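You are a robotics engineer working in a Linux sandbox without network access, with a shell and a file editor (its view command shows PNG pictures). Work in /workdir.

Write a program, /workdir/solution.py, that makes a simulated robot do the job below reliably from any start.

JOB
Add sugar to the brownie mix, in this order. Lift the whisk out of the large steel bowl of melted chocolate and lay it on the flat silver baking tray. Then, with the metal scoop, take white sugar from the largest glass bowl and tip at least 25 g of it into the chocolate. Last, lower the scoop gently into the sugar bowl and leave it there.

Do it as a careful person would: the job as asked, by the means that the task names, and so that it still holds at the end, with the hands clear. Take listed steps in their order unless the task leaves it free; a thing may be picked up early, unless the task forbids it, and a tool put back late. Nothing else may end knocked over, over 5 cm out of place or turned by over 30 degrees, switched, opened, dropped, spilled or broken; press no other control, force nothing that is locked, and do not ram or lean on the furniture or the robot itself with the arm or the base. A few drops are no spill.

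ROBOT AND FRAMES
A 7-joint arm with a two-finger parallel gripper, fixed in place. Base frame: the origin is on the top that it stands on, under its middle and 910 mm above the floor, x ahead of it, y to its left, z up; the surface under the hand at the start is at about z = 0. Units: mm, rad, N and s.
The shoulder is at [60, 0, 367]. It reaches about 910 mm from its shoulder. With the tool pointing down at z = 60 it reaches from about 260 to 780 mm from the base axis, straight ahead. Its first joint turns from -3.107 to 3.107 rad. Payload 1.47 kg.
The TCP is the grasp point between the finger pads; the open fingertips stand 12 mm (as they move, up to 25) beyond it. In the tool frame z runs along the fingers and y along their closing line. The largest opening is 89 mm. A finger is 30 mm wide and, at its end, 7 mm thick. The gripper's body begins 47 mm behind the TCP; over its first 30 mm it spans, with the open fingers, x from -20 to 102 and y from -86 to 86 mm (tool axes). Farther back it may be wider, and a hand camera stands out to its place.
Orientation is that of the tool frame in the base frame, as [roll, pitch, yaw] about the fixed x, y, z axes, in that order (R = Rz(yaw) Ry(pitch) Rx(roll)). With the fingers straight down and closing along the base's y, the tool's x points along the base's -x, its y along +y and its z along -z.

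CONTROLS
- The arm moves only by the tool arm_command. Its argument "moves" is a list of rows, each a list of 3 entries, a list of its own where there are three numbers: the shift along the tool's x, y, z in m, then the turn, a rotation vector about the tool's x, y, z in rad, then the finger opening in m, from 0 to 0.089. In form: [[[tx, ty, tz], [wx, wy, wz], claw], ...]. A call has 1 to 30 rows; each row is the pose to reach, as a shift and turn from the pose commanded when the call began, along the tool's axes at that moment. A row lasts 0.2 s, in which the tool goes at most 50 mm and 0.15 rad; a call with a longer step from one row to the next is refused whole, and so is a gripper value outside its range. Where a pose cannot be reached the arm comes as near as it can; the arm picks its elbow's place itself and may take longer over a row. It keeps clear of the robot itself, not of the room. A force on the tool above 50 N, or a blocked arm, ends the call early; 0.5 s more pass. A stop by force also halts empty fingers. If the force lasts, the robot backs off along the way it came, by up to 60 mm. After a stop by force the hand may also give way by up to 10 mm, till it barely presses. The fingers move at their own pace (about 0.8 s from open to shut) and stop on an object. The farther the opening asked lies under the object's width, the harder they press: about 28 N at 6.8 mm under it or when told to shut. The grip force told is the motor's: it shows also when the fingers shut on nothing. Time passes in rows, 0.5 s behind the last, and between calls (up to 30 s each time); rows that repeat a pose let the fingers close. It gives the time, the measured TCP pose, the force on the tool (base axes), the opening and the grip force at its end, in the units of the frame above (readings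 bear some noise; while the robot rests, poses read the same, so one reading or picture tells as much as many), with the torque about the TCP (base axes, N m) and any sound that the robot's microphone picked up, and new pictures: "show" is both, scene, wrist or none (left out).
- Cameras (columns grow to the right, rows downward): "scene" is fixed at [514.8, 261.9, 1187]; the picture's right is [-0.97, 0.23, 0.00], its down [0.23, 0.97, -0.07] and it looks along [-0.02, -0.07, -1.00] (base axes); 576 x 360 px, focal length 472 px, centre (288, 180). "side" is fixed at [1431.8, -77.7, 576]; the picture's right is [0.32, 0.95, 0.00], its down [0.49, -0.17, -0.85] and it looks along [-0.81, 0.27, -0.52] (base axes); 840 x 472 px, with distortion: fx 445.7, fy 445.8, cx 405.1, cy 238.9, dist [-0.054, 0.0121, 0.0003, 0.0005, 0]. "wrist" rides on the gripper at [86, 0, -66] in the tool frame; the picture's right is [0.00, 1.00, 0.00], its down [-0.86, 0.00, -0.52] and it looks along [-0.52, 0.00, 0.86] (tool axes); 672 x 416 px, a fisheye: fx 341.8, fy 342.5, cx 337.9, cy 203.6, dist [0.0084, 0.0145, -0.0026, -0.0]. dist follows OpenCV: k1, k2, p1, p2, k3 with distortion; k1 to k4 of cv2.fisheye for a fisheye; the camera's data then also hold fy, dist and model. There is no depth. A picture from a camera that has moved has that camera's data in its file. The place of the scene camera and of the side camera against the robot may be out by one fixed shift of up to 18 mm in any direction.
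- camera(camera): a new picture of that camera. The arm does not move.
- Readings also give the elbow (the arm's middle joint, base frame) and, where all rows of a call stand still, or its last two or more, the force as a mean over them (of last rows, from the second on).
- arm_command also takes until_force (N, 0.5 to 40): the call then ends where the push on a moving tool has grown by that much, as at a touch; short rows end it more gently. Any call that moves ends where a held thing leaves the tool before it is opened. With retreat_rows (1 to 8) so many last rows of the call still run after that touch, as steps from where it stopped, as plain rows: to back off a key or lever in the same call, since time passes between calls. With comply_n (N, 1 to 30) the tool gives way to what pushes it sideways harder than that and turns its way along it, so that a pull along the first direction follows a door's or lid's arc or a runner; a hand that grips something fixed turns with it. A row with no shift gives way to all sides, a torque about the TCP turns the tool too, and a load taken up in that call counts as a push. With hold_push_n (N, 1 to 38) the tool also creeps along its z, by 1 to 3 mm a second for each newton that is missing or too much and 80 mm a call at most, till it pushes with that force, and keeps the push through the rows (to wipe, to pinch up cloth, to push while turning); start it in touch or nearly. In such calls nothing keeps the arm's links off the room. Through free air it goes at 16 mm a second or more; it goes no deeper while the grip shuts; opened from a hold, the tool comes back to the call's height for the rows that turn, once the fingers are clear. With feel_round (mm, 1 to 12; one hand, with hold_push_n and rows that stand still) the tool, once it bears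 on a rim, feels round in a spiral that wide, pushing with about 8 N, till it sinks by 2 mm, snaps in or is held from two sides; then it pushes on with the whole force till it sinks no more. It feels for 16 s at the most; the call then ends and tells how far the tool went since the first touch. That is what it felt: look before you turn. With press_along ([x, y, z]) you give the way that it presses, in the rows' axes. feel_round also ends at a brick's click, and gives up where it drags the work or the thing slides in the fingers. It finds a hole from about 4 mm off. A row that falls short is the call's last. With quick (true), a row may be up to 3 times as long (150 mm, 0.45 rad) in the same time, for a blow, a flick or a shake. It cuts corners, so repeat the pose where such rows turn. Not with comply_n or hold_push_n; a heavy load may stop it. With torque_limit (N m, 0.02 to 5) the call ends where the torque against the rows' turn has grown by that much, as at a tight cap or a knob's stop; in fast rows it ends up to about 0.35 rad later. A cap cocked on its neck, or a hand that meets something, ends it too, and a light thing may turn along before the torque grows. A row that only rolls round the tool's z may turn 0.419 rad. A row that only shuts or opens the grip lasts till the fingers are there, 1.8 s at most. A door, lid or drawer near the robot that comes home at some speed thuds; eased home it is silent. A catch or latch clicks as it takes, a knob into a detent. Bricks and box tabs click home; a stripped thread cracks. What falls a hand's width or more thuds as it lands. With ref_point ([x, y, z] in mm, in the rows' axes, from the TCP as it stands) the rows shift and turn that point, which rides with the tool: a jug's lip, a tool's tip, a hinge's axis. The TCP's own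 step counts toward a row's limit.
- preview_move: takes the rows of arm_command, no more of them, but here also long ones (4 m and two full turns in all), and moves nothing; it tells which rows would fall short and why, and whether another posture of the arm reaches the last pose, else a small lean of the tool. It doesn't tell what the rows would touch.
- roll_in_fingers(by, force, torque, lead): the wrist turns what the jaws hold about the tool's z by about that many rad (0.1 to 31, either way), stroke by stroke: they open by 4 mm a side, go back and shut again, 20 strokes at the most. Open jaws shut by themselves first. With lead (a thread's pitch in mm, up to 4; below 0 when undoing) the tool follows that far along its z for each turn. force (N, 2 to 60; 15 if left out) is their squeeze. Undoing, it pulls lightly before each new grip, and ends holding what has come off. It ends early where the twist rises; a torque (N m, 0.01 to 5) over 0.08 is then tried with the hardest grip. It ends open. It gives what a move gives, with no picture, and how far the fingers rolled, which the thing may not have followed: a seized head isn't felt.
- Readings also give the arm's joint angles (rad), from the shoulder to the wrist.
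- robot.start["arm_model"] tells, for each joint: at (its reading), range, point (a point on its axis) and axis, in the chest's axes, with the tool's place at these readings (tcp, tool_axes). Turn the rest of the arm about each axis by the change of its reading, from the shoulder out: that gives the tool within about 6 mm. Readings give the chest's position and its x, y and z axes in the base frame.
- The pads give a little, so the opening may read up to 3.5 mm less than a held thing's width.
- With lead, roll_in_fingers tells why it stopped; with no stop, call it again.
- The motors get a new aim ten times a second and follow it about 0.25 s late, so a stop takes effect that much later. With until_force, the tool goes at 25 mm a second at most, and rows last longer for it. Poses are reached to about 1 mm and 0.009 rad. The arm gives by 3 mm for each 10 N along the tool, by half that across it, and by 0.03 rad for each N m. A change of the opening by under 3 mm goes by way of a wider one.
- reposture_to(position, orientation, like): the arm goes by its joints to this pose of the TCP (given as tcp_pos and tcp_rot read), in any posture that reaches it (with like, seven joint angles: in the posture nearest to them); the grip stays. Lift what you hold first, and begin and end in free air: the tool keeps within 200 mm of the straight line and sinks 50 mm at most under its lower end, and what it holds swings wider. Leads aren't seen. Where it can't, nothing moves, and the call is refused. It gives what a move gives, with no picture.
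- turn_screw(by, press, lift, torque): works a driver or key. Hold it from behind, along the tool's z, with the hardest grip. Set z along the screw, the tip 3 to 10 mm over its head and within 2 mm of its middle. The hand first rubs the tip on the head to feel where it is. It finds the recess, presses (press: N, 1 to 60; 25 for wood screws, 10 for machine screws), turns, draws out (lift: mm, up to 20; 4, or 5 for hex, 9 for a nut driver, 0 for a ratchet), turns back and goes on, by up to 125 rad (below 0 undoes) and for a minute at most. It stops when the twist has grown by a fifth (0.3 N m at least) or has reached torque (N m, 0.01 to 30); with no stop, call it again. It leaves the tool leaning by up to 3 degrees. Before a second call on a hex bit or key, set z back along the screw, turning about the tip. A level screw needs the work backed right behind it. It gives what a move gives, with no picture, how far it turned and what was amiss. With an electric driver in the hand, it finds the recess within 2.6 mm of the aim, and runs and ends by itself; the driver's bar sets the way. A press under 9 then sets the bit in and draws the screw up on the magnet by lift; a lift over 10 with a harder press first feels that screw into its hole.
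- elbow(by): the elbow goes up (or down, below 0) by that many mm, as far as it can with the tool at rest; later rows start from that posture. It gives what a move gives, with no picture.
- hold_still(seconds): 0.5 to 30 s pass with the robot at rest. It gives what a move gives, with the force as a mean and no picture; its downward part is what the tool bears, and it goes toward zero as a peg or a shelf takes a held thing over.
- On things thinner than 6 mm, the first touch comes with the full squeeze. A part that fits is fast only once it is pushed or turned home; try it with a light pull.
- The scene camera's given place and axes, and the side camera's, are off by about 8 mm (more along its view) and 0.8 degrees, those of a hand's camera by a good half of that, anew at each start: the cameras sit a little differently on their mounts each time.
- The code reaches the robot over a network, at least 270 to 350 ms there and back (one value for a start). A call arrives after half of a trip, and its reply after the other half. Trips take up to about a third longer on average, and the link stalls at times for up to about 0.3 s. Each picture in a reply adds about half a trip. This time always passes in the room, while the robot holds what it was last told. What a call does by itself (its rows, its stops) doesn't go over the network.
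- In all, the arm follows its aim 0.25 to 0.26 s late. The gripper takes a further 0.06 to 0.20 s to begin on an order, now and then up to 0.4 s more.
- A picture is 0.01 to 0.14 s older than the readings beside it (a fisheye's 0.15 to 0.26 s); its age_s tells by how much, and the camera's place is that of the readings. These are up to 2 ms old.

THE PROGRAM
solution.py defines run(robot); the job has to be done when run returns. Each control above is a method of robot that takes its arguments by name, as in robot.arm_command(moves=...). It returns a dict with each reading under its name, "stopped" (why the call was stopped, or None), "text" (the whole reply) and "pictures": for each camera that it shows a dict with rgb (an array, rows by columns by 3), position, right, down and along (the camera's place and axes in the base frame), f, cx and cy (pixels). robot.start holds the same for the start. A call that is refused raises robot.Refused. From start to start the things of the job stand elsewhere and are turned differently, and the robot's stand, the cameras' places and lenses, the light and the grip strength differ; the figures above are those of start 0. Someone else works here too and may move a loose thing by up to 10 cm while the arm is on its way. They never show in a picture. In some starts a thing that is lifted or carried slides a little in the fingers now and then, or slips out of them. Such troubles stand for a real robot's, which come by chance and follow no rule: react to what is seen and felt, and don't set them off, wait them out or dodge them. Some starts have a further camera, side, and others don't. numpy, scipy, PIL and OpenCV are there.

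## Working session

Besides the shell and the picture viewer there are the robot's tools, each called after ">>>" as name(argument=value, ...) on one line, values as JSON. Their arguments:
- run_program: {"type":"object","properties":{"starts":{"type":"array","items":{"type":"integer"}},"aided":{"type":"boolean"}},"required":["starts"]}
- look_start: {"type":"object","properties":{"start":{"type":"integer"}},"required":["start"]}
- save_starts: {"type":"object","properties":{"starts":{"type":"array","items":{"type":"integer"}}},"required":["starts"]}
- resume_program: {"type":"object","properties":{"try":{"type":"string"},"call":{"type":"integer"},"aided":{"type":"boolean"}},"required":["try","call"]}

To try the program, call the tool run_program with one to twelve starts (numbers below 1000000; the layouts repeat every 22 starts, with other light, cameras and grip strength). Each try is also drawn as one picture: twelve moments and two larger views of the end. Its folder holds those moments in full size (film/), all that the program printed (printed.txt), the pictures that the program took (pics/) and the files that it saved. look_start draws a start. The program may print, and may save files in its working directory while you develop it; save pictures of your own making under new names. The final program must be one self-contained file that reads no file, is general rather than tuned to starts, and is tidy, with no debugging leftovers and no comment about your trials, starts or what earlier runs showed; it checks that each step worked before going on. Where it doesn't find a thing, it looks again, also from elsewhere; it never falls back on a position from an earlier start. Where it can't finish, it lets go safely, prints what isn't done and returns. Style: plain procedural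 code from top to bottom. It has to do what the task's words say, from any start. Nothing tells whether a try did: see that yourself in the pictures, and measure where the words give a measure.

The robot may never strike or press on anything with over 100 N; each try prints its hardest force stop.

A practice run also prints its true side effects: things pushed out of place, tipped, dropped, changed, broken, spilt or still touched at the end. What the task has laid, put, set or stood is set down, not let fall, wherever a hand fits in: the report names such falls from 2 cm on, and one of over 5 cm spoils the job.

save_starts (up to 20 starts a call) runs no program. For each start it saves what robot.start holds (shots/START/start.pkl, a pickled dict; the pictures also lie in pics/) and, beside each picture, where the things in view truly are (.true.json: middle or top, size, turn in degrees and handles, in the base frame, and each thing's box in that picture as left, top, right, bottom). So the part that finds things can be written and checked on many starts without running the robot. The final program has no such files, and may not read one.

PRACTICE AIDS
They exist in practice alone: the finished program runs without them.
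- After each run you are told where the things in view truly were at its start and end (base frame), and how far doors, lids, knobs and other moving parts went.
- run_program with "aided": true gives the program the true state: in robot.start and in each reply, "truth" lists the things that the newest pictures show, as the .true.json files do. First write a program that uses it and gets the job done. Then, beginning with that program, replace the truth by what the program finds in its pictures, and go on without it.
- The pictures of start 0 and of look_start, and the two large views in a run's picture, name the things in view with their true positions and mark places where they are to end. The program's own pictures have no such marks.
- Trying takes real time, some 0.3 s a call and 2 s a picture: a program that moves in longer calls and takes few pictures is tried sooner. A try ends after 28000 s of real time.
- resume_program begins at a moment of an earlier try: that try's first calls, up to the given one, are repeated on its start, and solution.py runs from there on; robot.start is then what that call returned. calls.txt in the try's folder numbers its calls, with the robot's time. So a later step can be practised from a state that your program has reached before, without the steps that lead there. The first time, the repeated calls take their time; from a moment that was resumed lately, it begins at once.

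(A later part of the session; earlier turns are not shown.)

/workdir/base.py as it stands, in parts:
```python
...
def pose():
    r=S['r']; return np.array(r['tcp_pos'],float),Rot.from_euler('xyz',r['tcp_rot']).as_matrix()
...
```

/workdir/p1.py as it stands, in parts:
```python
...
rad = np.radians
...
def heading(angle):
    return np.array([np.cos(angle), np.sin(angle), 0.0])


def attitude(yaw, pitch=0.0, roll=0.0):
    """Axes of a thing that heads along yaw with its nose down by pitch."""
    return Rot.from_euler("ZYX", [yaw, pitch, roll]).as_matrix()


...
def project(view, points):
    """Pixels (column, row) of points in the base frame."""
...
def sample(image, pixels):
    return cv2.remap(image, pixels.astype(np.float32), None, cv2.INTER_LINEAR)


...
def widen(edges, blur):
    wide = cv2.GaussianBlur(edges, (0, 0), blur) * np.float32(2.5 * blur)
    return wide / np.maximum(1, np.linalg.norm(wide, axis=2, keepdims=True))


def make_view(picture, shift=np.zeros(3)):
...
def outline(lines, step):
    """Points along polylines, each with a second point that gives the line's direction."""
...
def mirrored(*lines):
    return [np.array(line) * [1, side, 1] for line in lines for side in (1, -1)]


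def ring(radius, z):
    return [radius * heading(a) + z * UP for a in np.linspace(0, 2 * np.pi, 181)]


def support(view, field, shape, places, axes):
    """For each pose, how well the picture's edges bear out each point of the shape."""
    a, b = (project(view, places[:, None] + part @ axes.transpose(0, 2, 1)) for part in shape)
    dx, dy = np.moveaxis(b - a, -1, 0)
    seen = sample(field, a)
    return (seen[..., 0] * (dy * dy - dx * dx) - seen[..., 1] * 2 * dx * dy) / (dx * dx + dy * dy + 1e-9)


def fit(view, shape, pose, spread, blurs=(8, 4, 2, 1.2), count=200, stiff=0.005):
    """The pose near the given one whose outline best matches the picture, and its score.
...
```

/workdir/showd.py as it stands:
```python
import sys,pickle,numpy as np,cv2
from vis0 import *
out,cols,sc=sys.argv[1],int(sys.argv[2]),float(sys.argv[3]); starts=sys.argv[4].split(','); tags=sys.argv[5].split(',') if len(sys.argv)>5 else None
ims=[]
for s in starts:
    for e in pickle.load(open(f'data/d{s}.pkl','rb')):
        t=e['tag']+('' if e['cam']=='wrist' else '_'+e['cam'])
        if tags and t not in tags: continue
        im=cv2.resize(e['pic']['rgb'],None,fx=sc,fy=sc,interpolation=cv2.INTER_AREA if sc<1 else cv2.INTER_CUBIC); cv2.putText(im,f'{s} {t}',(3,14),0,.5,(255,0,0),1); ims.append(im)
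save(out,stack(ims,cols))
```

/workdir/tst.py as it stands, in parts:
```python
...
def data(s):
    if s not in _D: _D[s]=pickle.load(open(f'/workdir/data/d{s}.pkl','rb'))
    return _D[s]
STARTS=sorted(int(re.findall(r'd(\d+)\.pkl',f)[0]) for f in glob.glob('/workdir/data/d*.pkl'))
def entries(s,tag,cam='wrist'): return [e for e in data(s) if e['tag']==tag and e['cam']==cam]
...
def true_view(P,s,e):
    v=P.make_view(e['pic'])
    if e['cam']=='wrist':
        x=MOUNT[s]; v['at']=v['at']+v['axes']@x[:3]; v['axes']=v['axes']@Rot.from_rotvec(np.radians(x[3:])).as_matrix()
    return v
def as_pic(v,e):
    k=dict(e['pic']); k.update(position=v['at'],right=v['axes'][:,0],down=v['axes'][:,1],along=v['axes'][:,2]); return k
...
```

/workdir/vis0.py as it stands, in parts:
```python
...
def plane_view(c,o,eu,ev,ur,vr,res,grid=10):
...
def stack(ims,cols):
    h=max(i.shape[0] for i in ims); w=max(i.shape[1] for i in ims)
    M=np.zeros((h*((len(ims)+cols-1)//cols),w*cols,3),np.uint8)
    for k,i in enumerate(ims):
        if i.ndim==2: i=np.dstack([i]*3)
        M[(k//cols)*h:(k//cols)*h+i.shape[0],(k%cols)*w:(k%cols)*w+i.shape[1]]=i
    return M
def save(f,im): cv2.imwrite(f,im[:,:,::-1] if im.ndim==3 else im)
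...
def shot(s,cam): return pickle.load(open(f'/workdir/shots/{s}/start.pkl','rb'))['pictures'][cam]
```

View /tmp/a.png

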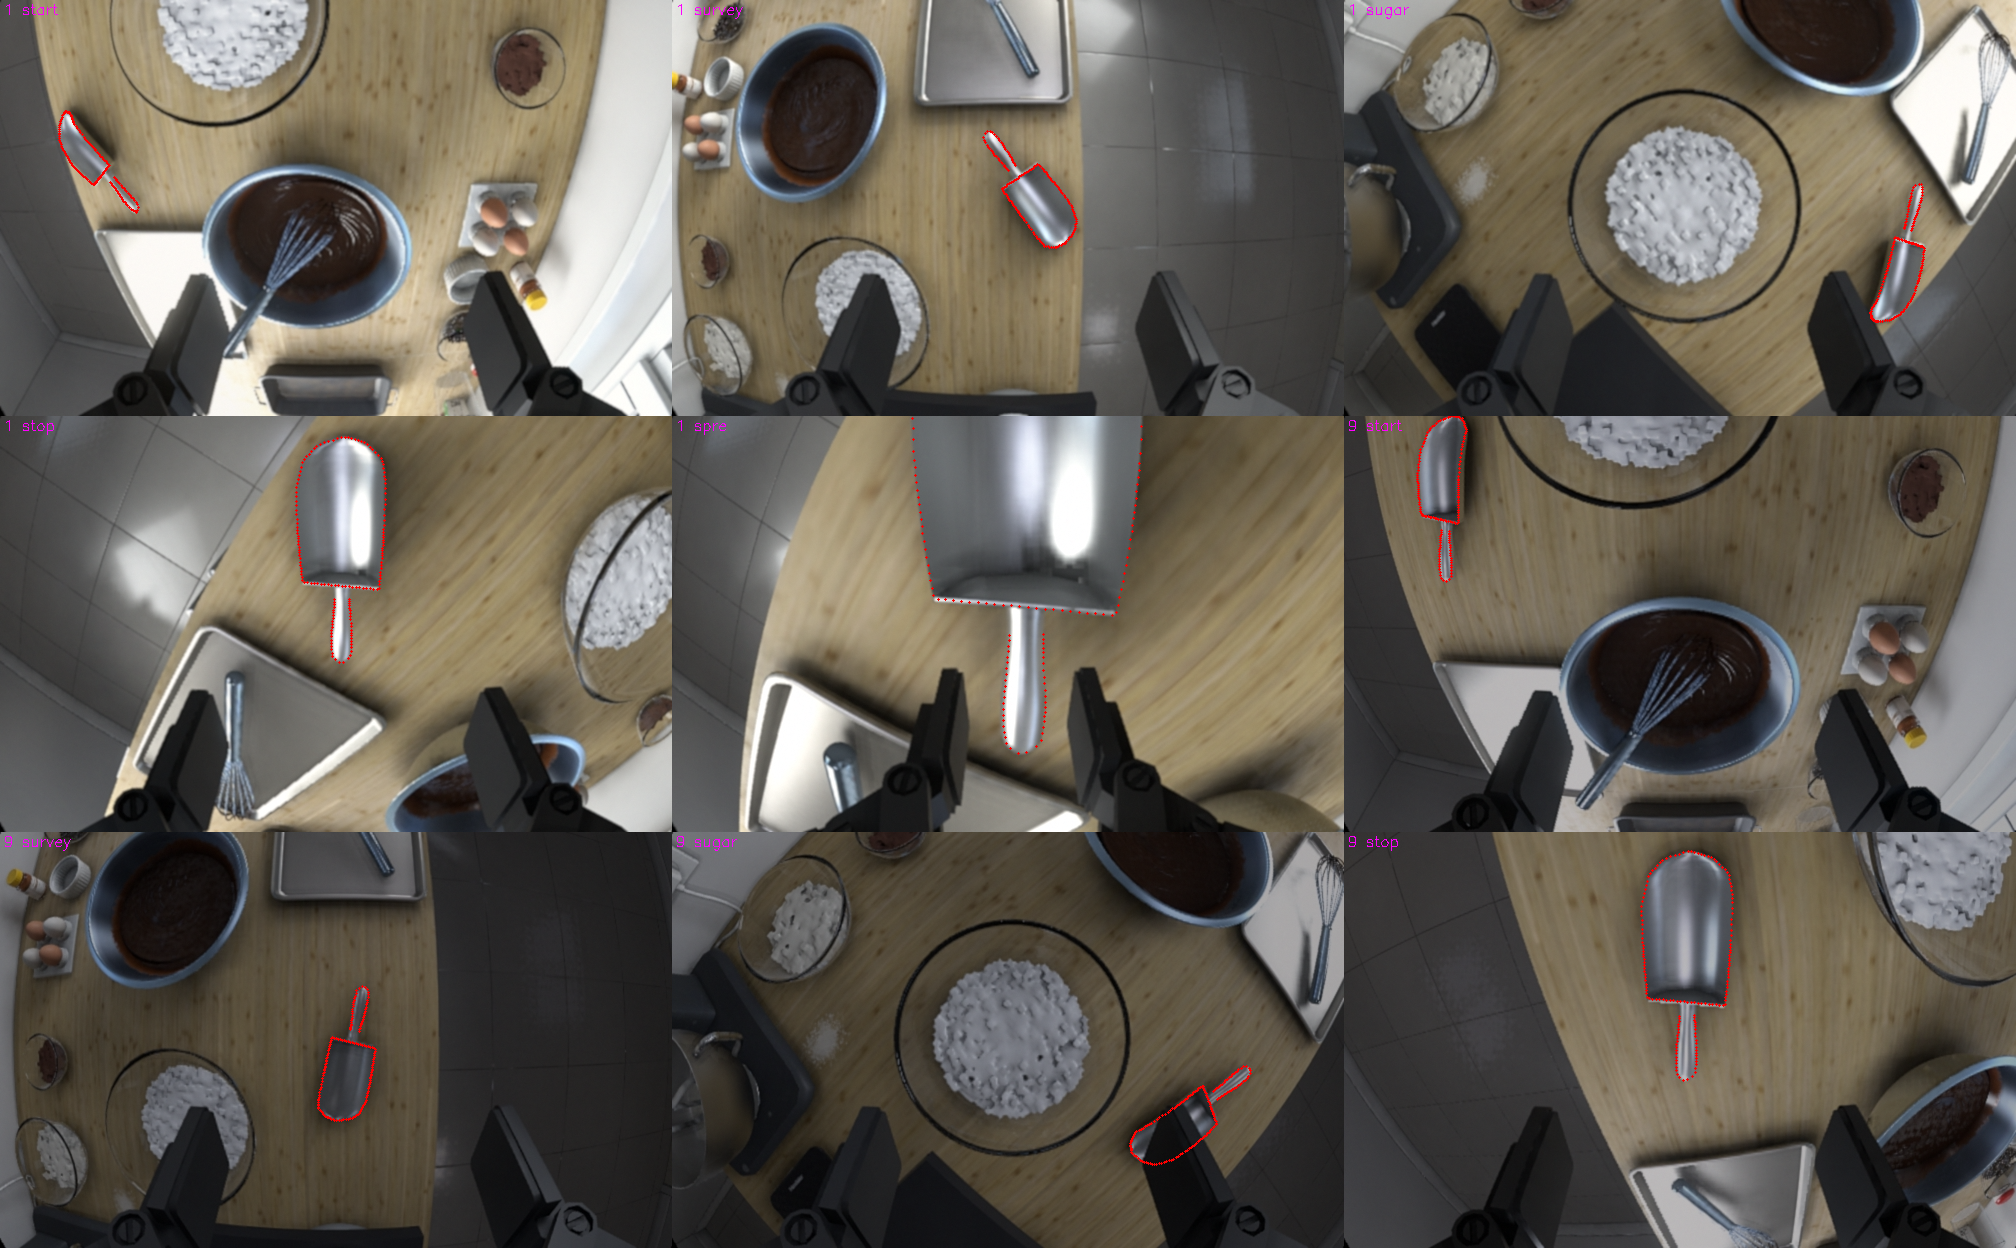

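```bash
cd /workdir; cat > t4.py <<'EOF'
from tst import *
import p1 as P
rim=np.array([(17,35,10),(46,36,11.5),(73,36.5,11.5),(105,37,6),(128,33,-3.5),(141,20,-11),(148,0,-17)],float)
han=np.array([(-1,7.2,0),(-16,8.1,1.5),(-36,10,4.8),(-53,10.4,6.8),(-66,9,8.2),(-72.5,0,10.5)],float)
X0=np.vstack([rim,han]); X=X0.copy(); n=len(rim)
def segs(X):
    r=np.vstack([X[0]*[1,0,1],X[:n]]); h=X[n:]; return list(zip(r[:-1],r[1:]))+list(zip(h[:-1],h[1:]))
CNT=[max(2,int(np.linalg.norm(a-b)/3)) for a,b in segs(X)]
def model(X):
    A=[];B=[]
    for (a,b),k in zip(segs(X),CNT):
        t=(np.arange(k)+.5)/k; A.append(a+(b-a)*t[:,None]); B.append(A[-1]+(b-a)/np.linalg.norm(b-a)*.5)
    m=np.array([np.vstack(A),np.vstack(B)]); return np.concatenate([m,m*[1,-1,1]],1)
V=[]
for s in STARTS:
    for e in data(s):
        if e['cam']=='wrist' and e['tag'] in('stop','spre','sat','survey','sugar','start') and e['T'].get('scoop',{}).get('tilt')==0:
            t=e['T']['scoop']; v=true_view(P,s,e); R=P.attitude(np.radians(t['yaw']-180)); pose=(np.r_[t['c'][:2],0]+R@[-37,-1.5,23.5],R@P.attitude(0,0,np.radians(-7)))
            px=P.project(v,pose[0]+X@pose[1].T); 
            if ((px[:,0]>0)&(px[:,0]<672)&(px[:,1]>0)&(px[:,1]<300)).mean()<.12: continue
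            v['F']=P.widen(v['edges'],2.5 if e['tag'] in('spre','sat') else 1.2); v['s']=s; v['tag']=e['tag']; v['rgb']=e['pic']['rgb']; V.append([v,pose,pose])
print(len(V))
def total(X): 
    m=model(X); return np.mean([P.support(v,v['F'],m,p[0][None],p[1][None]).mean() for v,p,_ in V])-2e-5*((X-X0)**2).sum()
for it in range(4):
    for w in V: w[1]=P.fit(w[0],model(X),w[2],(1,1,0,2,0,.7),blurs=(4,2.5),count=100,stiff=.01)[0]
    best=total(X)
    for st in (1.5,.5):
      for i in range(len(X)):
        for j in range(3):
            if X0[i,j]==0 and j==1: continue
            for sg in (1,-1):
                Y=X.copy(); Y[i,j]+=sg*st; f=total(Y)
                if f>best: best,X=f,Y; break
    print(it,best)
print(X.round(1).tolist())
for tag in ('survey','stop','spre','sat'):
    D=np.array([np.r_[q[1].T@(p[0]-q[0]),Rot.from_matrix(q[1].T@p[1]).as_rotvec(degrees=True)] for v,p,q in V if v['tag']==tag]); print(tag,D.mean(0),D.std(0))
EOF
time python3 t4.py
cat > t3.py <<'EOF'
from tst import *
import p1 as P
ims=[]
for s,tag,sl in ((1,'steel',25),(9,'steel',25),(9,'wpre',25),(9,'wat',25),(9,'wlaid',-4.6),(9,'tray',25)):
    e=entries(s,tag)[0]; v=true_view(P,s,e); t=e['T']['whisk']; R=P.attitude(np.radians(t['yaw']),np.radians(sl))
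    im=plane_view(as_pic(v,e),t['c'],R[:,0],R[:,1],(-175,175),(-50,50),.37); cv2.putText(im,f'{s} {tag}',(30,40),0,.6,(255,0,255),2); ims.append(im)
save('/tmp/a.png',stack(ims,2))
EOF
python3 t3.py
```

```text
93
0 0.633125343247225
1 0.6379313022002797
2 0.6409984091276542
3 0.642534043387326
[[17.0, 35.0, 10.0], [44.5, 36.5, 11.0], [65.0, 37.0, 11.0], [100.5, 37.5, 8.5], [127.5, 34.0, -5.0], [141.0, 21.5, -11.5], [148.0, 0.0, -18.0], [-3.5, 7.7, -0.5], [-14.0, 8.1, 0.5], [-33.0, 10.0, 3.8], [-51.0, 10.9, 6.3], [-66.0, 9.0, 9.2], [-71.5, 0.0, 12.0]]
survey [-0.2  0.1  0.  -0.2  0.   0.1] [0.4 0.4 0.  0.2 0.  0.1]
stop [ 0.   0.1  0.  -0.3  0.   0.1] [0.3 0.5 0.  0.2 0.  0.1]
spre [-0.5 -0.4 -0.  -0.1  0.  -0. ] [0.5 0.7 0.  0.7 0.  0.2]
sat [-0.4 -0.7 -0.  -1.3 -0.  -0.2] [0.5 0.6 0.  0.9 0.  0.3]
real	0m16.778s
user	0m16.085s
sys	0m1.024s
```

View /tmp/a.png

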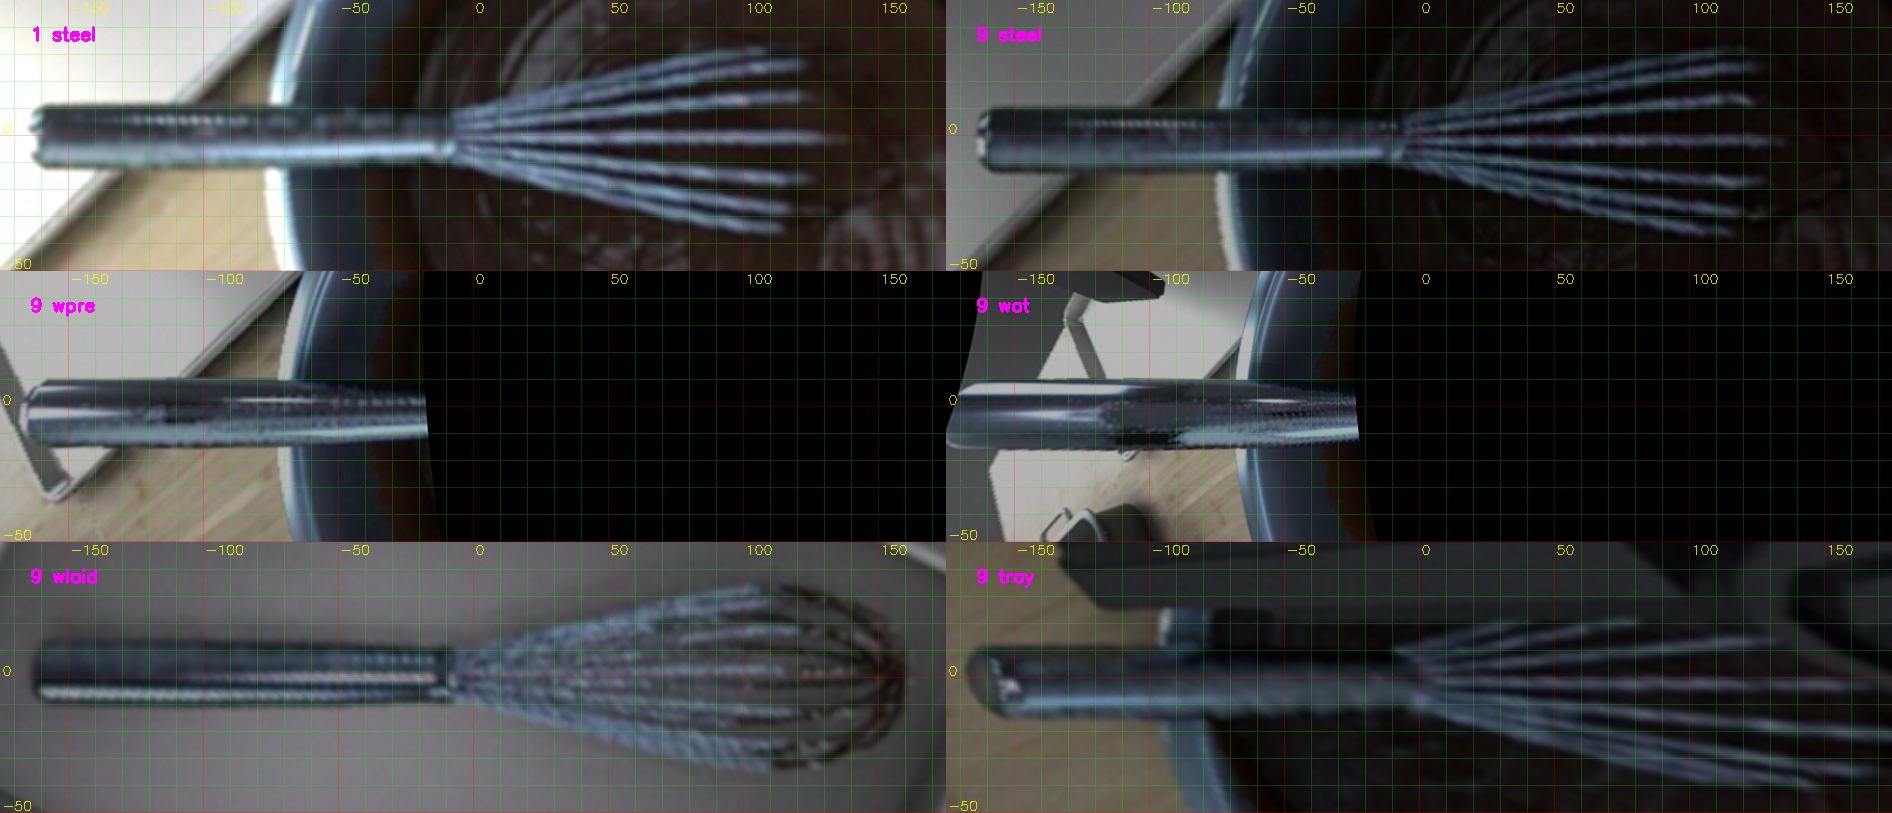

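```bash
cd /workdir; cat > t5.py <<'EOF'
from tst import *
import p1 as P
def prof(name,tags,shape,vals,cam='wrist'):
    V=[(true_view(P,s,e),e['T'][name]) for s in STARTS for t in tags for e in entries(s,t,cam)]
    F=[P.widen(v['edges'],1.) for v,t in V]
    print(name,tags,' '.join('%g:%.2f'%(x,np.mean([P.support(v,f,shape(x),np.r_[t['c'][:2],0][None],P.attitude(np.radians(t['yaw']))[None]).mean() for (v,t),f in zip(V,F)])) for x in vals))
prof('steel',['steel'],lambda r:P.outline([P.ring(r,106)],6),range(136,156))
prof('steel',['steel'],lambda r:P.outline([P.ring(r,45)],6),range(100,135,2))
prof('steel',['start'],lambda z:P.outline([P.ring(150,z)],6),range(96,112,2))
prof('sugar',['sugar'],lambda r:P.outline([P.ring(r,106)],6),np.arange(118,131,1))
prof('sugar',['sugar'],lambda r:P.outline([P.ring(r,37)],6),range(90,110,2))
prof('sugar',['mid'],lambda z:P.outline([P.ring(127,z)],6),range(98,112,1))
prof('tray',['tray'],lambda a:P.outline([[(a,-100,18),(a,100,18)],[(-a,-100,18),(-a,100,18)]],6),range(168,195,1))
prof('tray',['tray'],lambda a:P.outline([[(-160,a,18),(160,a,18)],[(-160,-a,18),(160,-a,18)]],6),range(110,136,1))
EOF
python3 t5.py; python3 showd.py /tmp/a.png 4 .72 0,4,7,8,9,12,13,14 mid,sugar
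```

```text
steel ['steel'] 136:0.49 137:0.55 138:0.52 139:0.51 140:0.53 141:0.51 142:0.44 143:0.35 144:0.26 145:0.18 146:0.18 147:0.32 148:0.54 149:0.68 150:0.62 151:0.40 152:0.17 153:0.04 154:-0.00 155:-0.01
steel ['steel'] 100:0.23 102:0.25 104:0.22 106:0.22 108:0.45 110:0.57 112:0.33 114:0.15 116:0.12 118:0.14 120:0.20 122:0.28 124:0.28 126:0.25 128:0.24 130:0.23 132:0.16 134:0.06
steel ['start'] 96:0.39 98:0.46 100:0.53 102:0.54 104:0.43 106:0.29 108:0.17 110:0.11
sugar ['sugar'] 118:0.07 119:0.26 120:0.55 121:0.76 122:0.73 123:0.54 124:0.48 125:0.62 126:0.76 127:0.67 128:0.39 129:0.15 130:0.04
sugar ['sugar'] 90:0.01 92:0.07 94:0.18 96:0.28 98:0.35 100:0.30 102:0.14 104:0.05 106:0.05 108:0.05
sugar ['mid'] 98:0.15 99:0.16 100:0.18 101:0.22 102:0.26 103:0.28 104:0.29 105:0.29 106:0.29 107:0.26 108:0.20 109:0.15 110:0.11 111:0.10
tray ['tray'] 168:0.08 169:0.10 170:0.14 171:0.23 172:0.35 173:0.49 174:0.59 175:0.61 176:0.54 177:0.43 178:0.35 179:0.35 180:0.39 181:0.38 182:0.32 183:0.23 184:0.17 185:0.16 186:0.21 187:0.32 188:0.44 189:0.53 190:0.55 191:0.53 192:0.51 193:0.53 194:0.54
tray ['tray'] 110:0.09 111:0.10 112:0.16 113:0.29 114:0.48 115:0.62 116:0.63 117:0.53 118:0.44 119:0.44 120:0.52 121:0.57 122:0.50 123:0.35 124:0.22 125:0.19 126:0.27 127:0.41 128:0.53 129:0.53 130:0.44 131:0.34 132:0.33 133:0.45 134:0.62 135:0.70
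```

View /tmp/a.png

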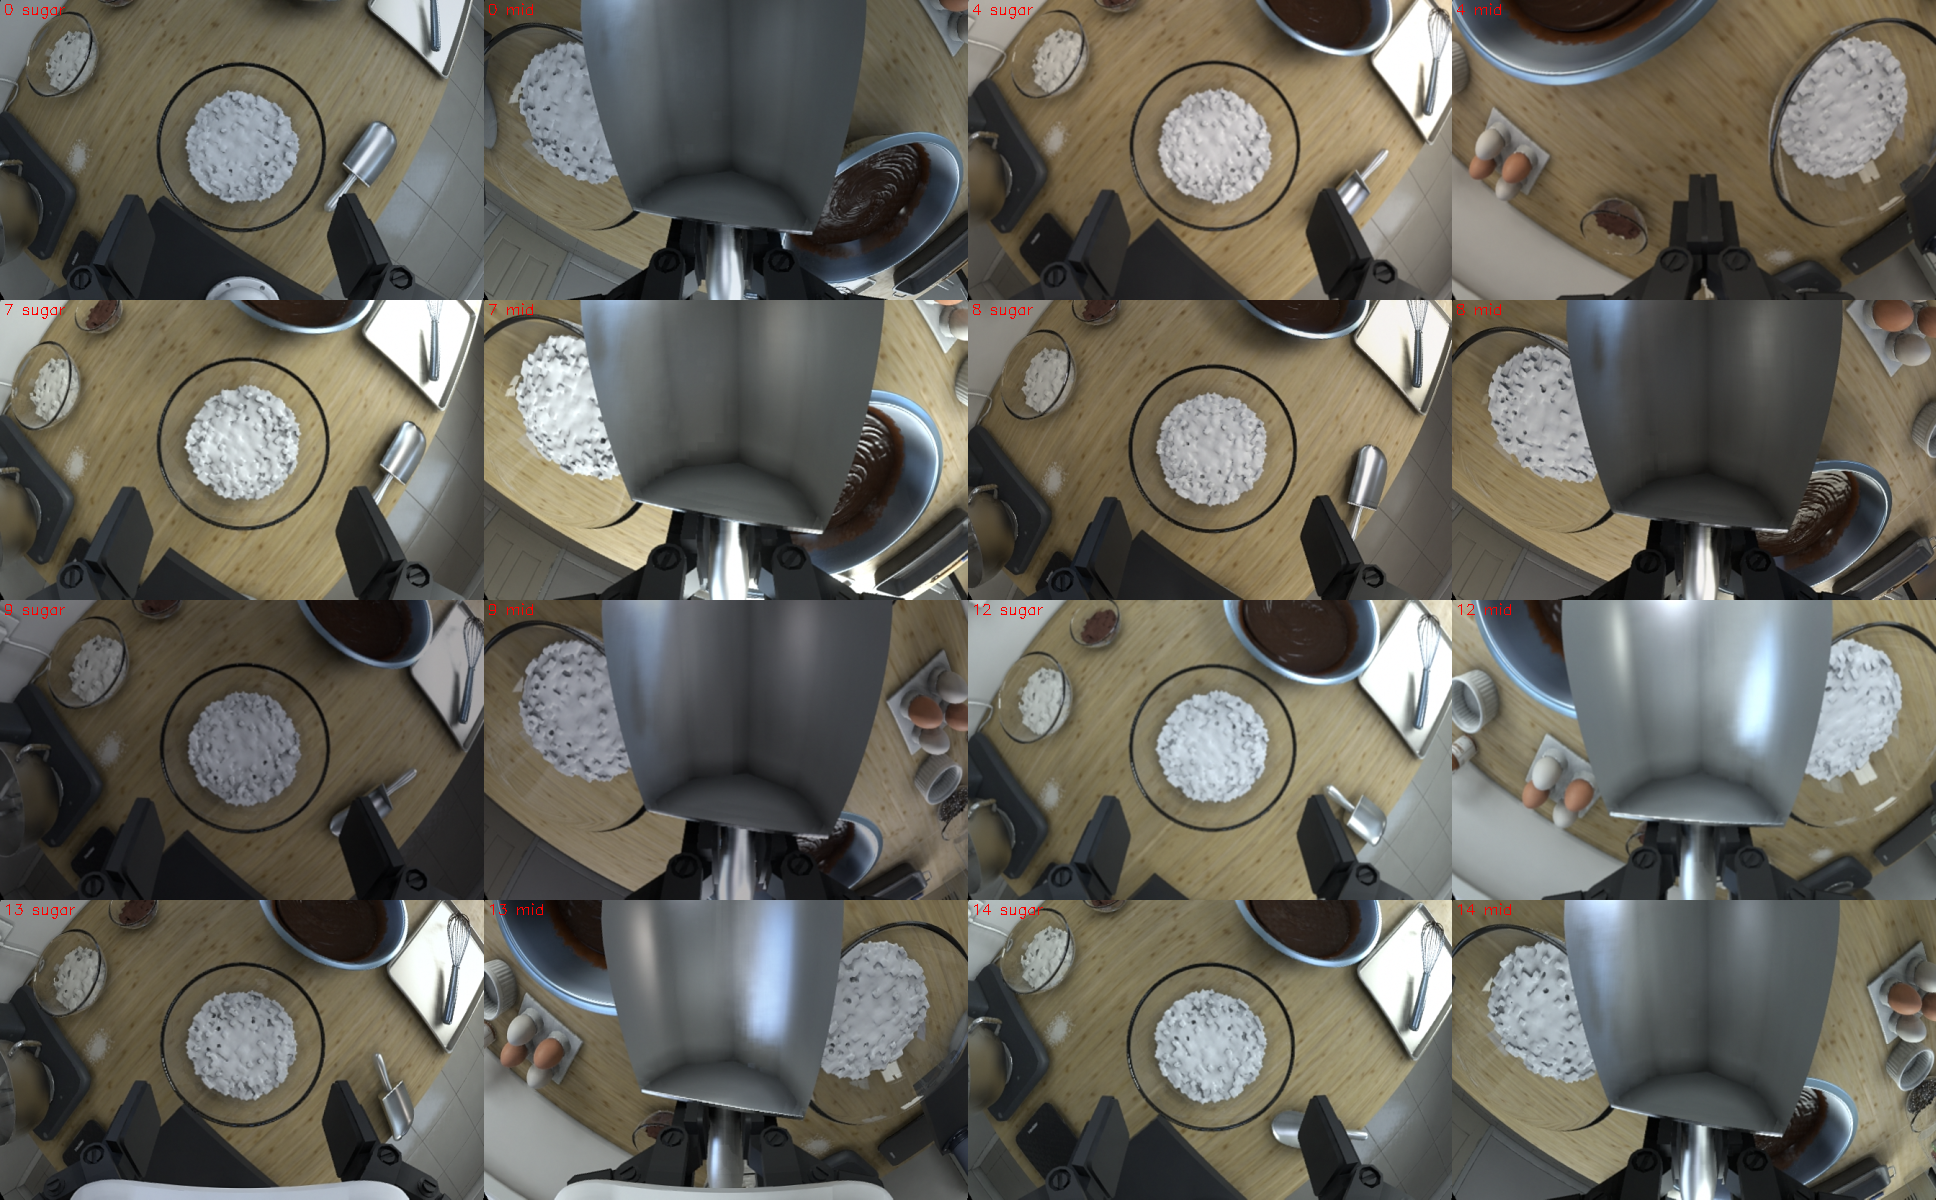

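```bash
cd /workdir; cat > p2.py <<'EOF'
from p1 import *
def frame_lines(a, b, z):
    return mirrored([(20 - a, b, z), (a - 20, b, z)]) + [[(x, 20 - b, z), (x, b - 20, z)] for x in (a, -a)]

THINGS = {
    "steel bowl": dict(lines=[ring(149, 105), ring(138, 106), ring(110, 45)], z=0, yaws=[0], step=8, grid=10),
    "sugar bowl": dict(lines=[ring(126, 106), ring(121.3, 106), ring(98, 37)], z=0, yaws=[0], step=8, grid=10),
    "tray": dict(lines=frame_lines(190, 133, 18) + frame_lines(177, 117.5, 4), z=0, yaws=range(0, 180, 6), step=8, grid=14),
    "scoop": dict(lines=mirrored([(17, 0, 10), (17, 35, 10)],
                                 [(17, 35, 10), (65, 37, 11), (100, 37.5, 8.5), (127.5, 34, -5), (141, 21.5, -11.5), (148, 0, -18)],
                                 [(0, 7.6, 0), (-14, 8.1, 0.5), (-33, 10, 3.8), (-51, 10.9, 6.3), (-66, 9, 9), (-71.5, 0, 12)]),
                  z=23.5, yaws=range(0, 360, 12), step=3, grid=10),
}
for t in THINGS.values():
    t["shape"] = outline(t["lines"], t["step"])

def pixels_per_mm(view, place):
    return view["f"] / np.linalg.norm(place - view["at"])

def scan(view, name, centre, reach, keep=5):
    thing = THINGS[name]; step = thing["grid"]
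    offsets = np.mgrid[-reach:reach:step, -reach:reach:step, 0:1].reshape(3, -1).T
    places = offsets + [centre[0], centre[1], thing["z"]]
    places = places[sample(view["free"], project(view, places[None]))[0] > 0.5]
    blur = 0.5 * step * pixels_per_mm(view, np.r_[centre[:2], 0])
    field = widen(view["edges"] * view["free"][..., None], blur)
    sparse = thing["shape"][:, ::thing["shape"].shape[1] // 40]
    scores = np.array([support(view, field, sparse, places, attitude(rad(yaw))[None]).mean(1) for yaw in thing["yaws"]])
    best, yaws = scores.max(0), np.array(thing["yaws"])[scores.argmax(0)]
    found = []
    for _ in range(keep):
        i = best.argmax()
        best[np.linalg.norm(places - places[i], axis=1) < 30] = -1
        found.append(fit(view, thing["shape"], (places[i], attitude(rad(yaws[i]))), (step, step, 0, 0, 0, 5 * (len(thing["yaws"]) > 1)), blurs=(max(blur,1.5), max(blur / 2,1.2), 1.2), count=100, stiff=0.002))
    return found
EOF
cat > t6.py <<'EOF'
from tst import *
import p2 as P,time,sys
N={'steel bowl':'large steel mixing bowl','sugar bowl':'large glass bowl of sugar','tray':'baking sheet','scoop':'flour scoop'}
for name in sys.argv[1].split(','):
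    t0=time.time(); L=[]
    for s in range(40):
        T=shot_truth(s)[N[name]]; c=np.array(T.get('centre',T.get('top')))
        if name=='scoop': c=c+P.heading(np.radians(T['yaw']))*37
        v=P.make_view(shot(s,'scene'))
        F=P.scan(v,name,[550,150],500 if name!='scoop' else 400)
        err=np.array([np.linalg.norm((f[0][0]-c)[:2]) for f in F]); sc=np.array([f[1] for f in F]); ok=err<40
        L.append('%d:%.2f/%.2f(%.0f)%s'%(s,max(sc[ok],default=0),max(sc[~ok],default=0),err[sc.argmax()],'' if ok[sc.argmax()] else '***'))
    print(name,'%.2f s'%((time.time()-t0)/40),' '.join(L))
EOF
python3 t6.py "steel bowl,sugar bowl" > /tmp/o1 & python3 t6.py "tray,scoop"; wait; cat /tmp/o1
```

```text
tray 0.51 s 0:0.71/0.32(16) 1:0.66/0.44(38) 2:0.72/0.36(15) 3:0.77/0.34(14) 4:0.75/0.38(3) 5:0.72/0.47(20) 6:0.74/0.37(26) 7:0.67/0.34(2) 8:0.69/0.43(10) 9:0.72/0.41(22) 10:0.71/0.42(10) 11:0.77/0.33(13) 12:0.74/0.44(15) 13:0.75/0.41(19) 14:0.77/0.40(5) 15:0.67/0.43(14) 16:0.71/0.42(15) 17:0.74/0.44(2) 18:0.75/0.41(27) 19:0.73/0.35(18) 20:0.70/0.40(23) 21:0.71/0.47(6) 22:0.65/0.45(9) 23:0.77/0.37(10) 24:0.62/0.42(10) 25:0.64/0.42(11) 26:0.75/0.51(31) 27:0.65/0.41(22) 28:0.76/0.40(20) 29:0.66/0.37(4) 30:0.79/0.41(18) 31:0.70/0.40(8) 32:0.67/0.53(15) 33:0.74/0.44(27) 34:0.70/0.42(8) 35:0.69/0.37(19) 36:0.66/0.43(13) 37:0.79/0.42(10) 38:0.76/0.53(14) 39:0.70/0.36(11)
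scoop 0.58 s 0:0.76/0.43(15) 1:0.72/0.43(35) 2:0.72/0.44(11) 3:0.76/0.44(10) 4:0.68/0.42(7) 5:0.69/0.44(25) 6:0.65/0.42(18) 7:0.79/0.44(10) 8:0.65/0.42(19) 9:0.72/0.48(20) 10:0.78/0.50(10) 11:0.71/0.44(8) 12:0.72/0.38(22) 13:0.63/0.39(20) 14:0.65/0.41(2) 15:0.77/0.46(20) 16:0.72/0.40(19) 17:0.67/0.38(9) 18:0.75/0.49(24) 19:0.69/0.42(25) 20:0.79/0.44(20) 21:0.74/0.42(20) 22:0.79/0.48(12) 23:0.69/0.39(6) 24:0.73/0.40(9) 25:0.80/0.47(11) 26:0.82/0.45(24) 27:0.73/0.44(30) 28:0.65/0.41(14) 29:0.80/0.49(2) 30:0.77/0.43(16) 31:0.79/0.44(15) 32:0.78/0.46(7) 33:0.74/0.44(23) 34:0.67/0.40(20) 35:0.64/0.42(20) 36:0.60/0.36(11) 37:0.76/0.45(13) 38:0.75/0.00(7) 39:0.65/0.39(19)
steel bowl 0.21 s 0:0.62/0.32(12) 1:0.68/0.35(35) 2:0.61/0.41(25) 3:0.76/0.34(12) 4:0.75/0.32(2) 5:0.70/0.34(22) 6:0.71/0.00(24) 7:0.71/0.33(4) 8:0.74/0.32(15) 9:0.63/0.00(11) 10:0.66/0.41(16) 11:0.75/0.00(11) 12:0.74/0.41(15) 13:0.80/0.30(16) 14:0.79/0.30(3) 15:0.71/0.35(12) 16:0.75/0.00(15) 17:0.80/0.00(6) 18:0.71/0.33(22) 19:0.75/0.33(21) 20:0.74/0.33(17) 21:0.65/0.37(13) 22:0.75/0.00(8) 23:0.74/0.00(4) 24:0.73/0.00(8) 25:0.72/0.30(12) 26:0.63/0.00(35) 27:0.71/0.32(20) 28:0.72/0.36(17) 29:0.70/0.00(5) 30:0.70/0.33(17) 31:0.77/0.37(10) 32:0.55/0.31(20) 33:0.77/0.35(23) 34:0.72/0.32(11) 35:0.69/0.00(23) 36:0.59/0.30(3) 37:0.77/0.34(6) 38:0.76/0.32(9) 39:0.73/0.30(15)
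sugar bowl 0.20 s 0:0.85/0.51(16) 1:0.00/0.75(41)*** 2:0.81/0.50(14) 3:0.87/0.52(10) 4:0.78/0.56(8) 5:0.67/0.57(30) 6:0.84/0.57(27) 7:0.79/0.55(11) 8:0.79/0.47(20) 9:0.58/0.51(21) 10:0.76/0.56(19) 11:0.80/0.57(8) 12:0.83/0.55(19) 13:0.76/0.50(19) 14:0.80/0.50(5) 15:0.87/0.49(16) 16:0.81/0.57(20) 17:0.86/0.54(11) 18:0.84/0.49(27) 19:0.78/0.49(28) 20:0.86/0.53(18) 21:0.74/0.50(24) 22:0.72/0.53(13) 23:0.79/0.50(4) 24:0.62/0.50(8) 25:0.88/0.39(11) 26:0.54/0.48(21) 27:0.71/0.49(25) 28:0.85/0.55(19) 29:0.88/0.52(2) 30:0.84/0.45(16) 31:0.82/0.51(17) 32:0.76/0.41(10) 33:0.84/0.52(29) 34:0.72/0.55(16) 35:0.49/0.52(320)*** 36:0.77/0.49(13) 37:0.83/0.50(12) 38:0.89/0.53(8) 39:0.79/0.50(22)
```

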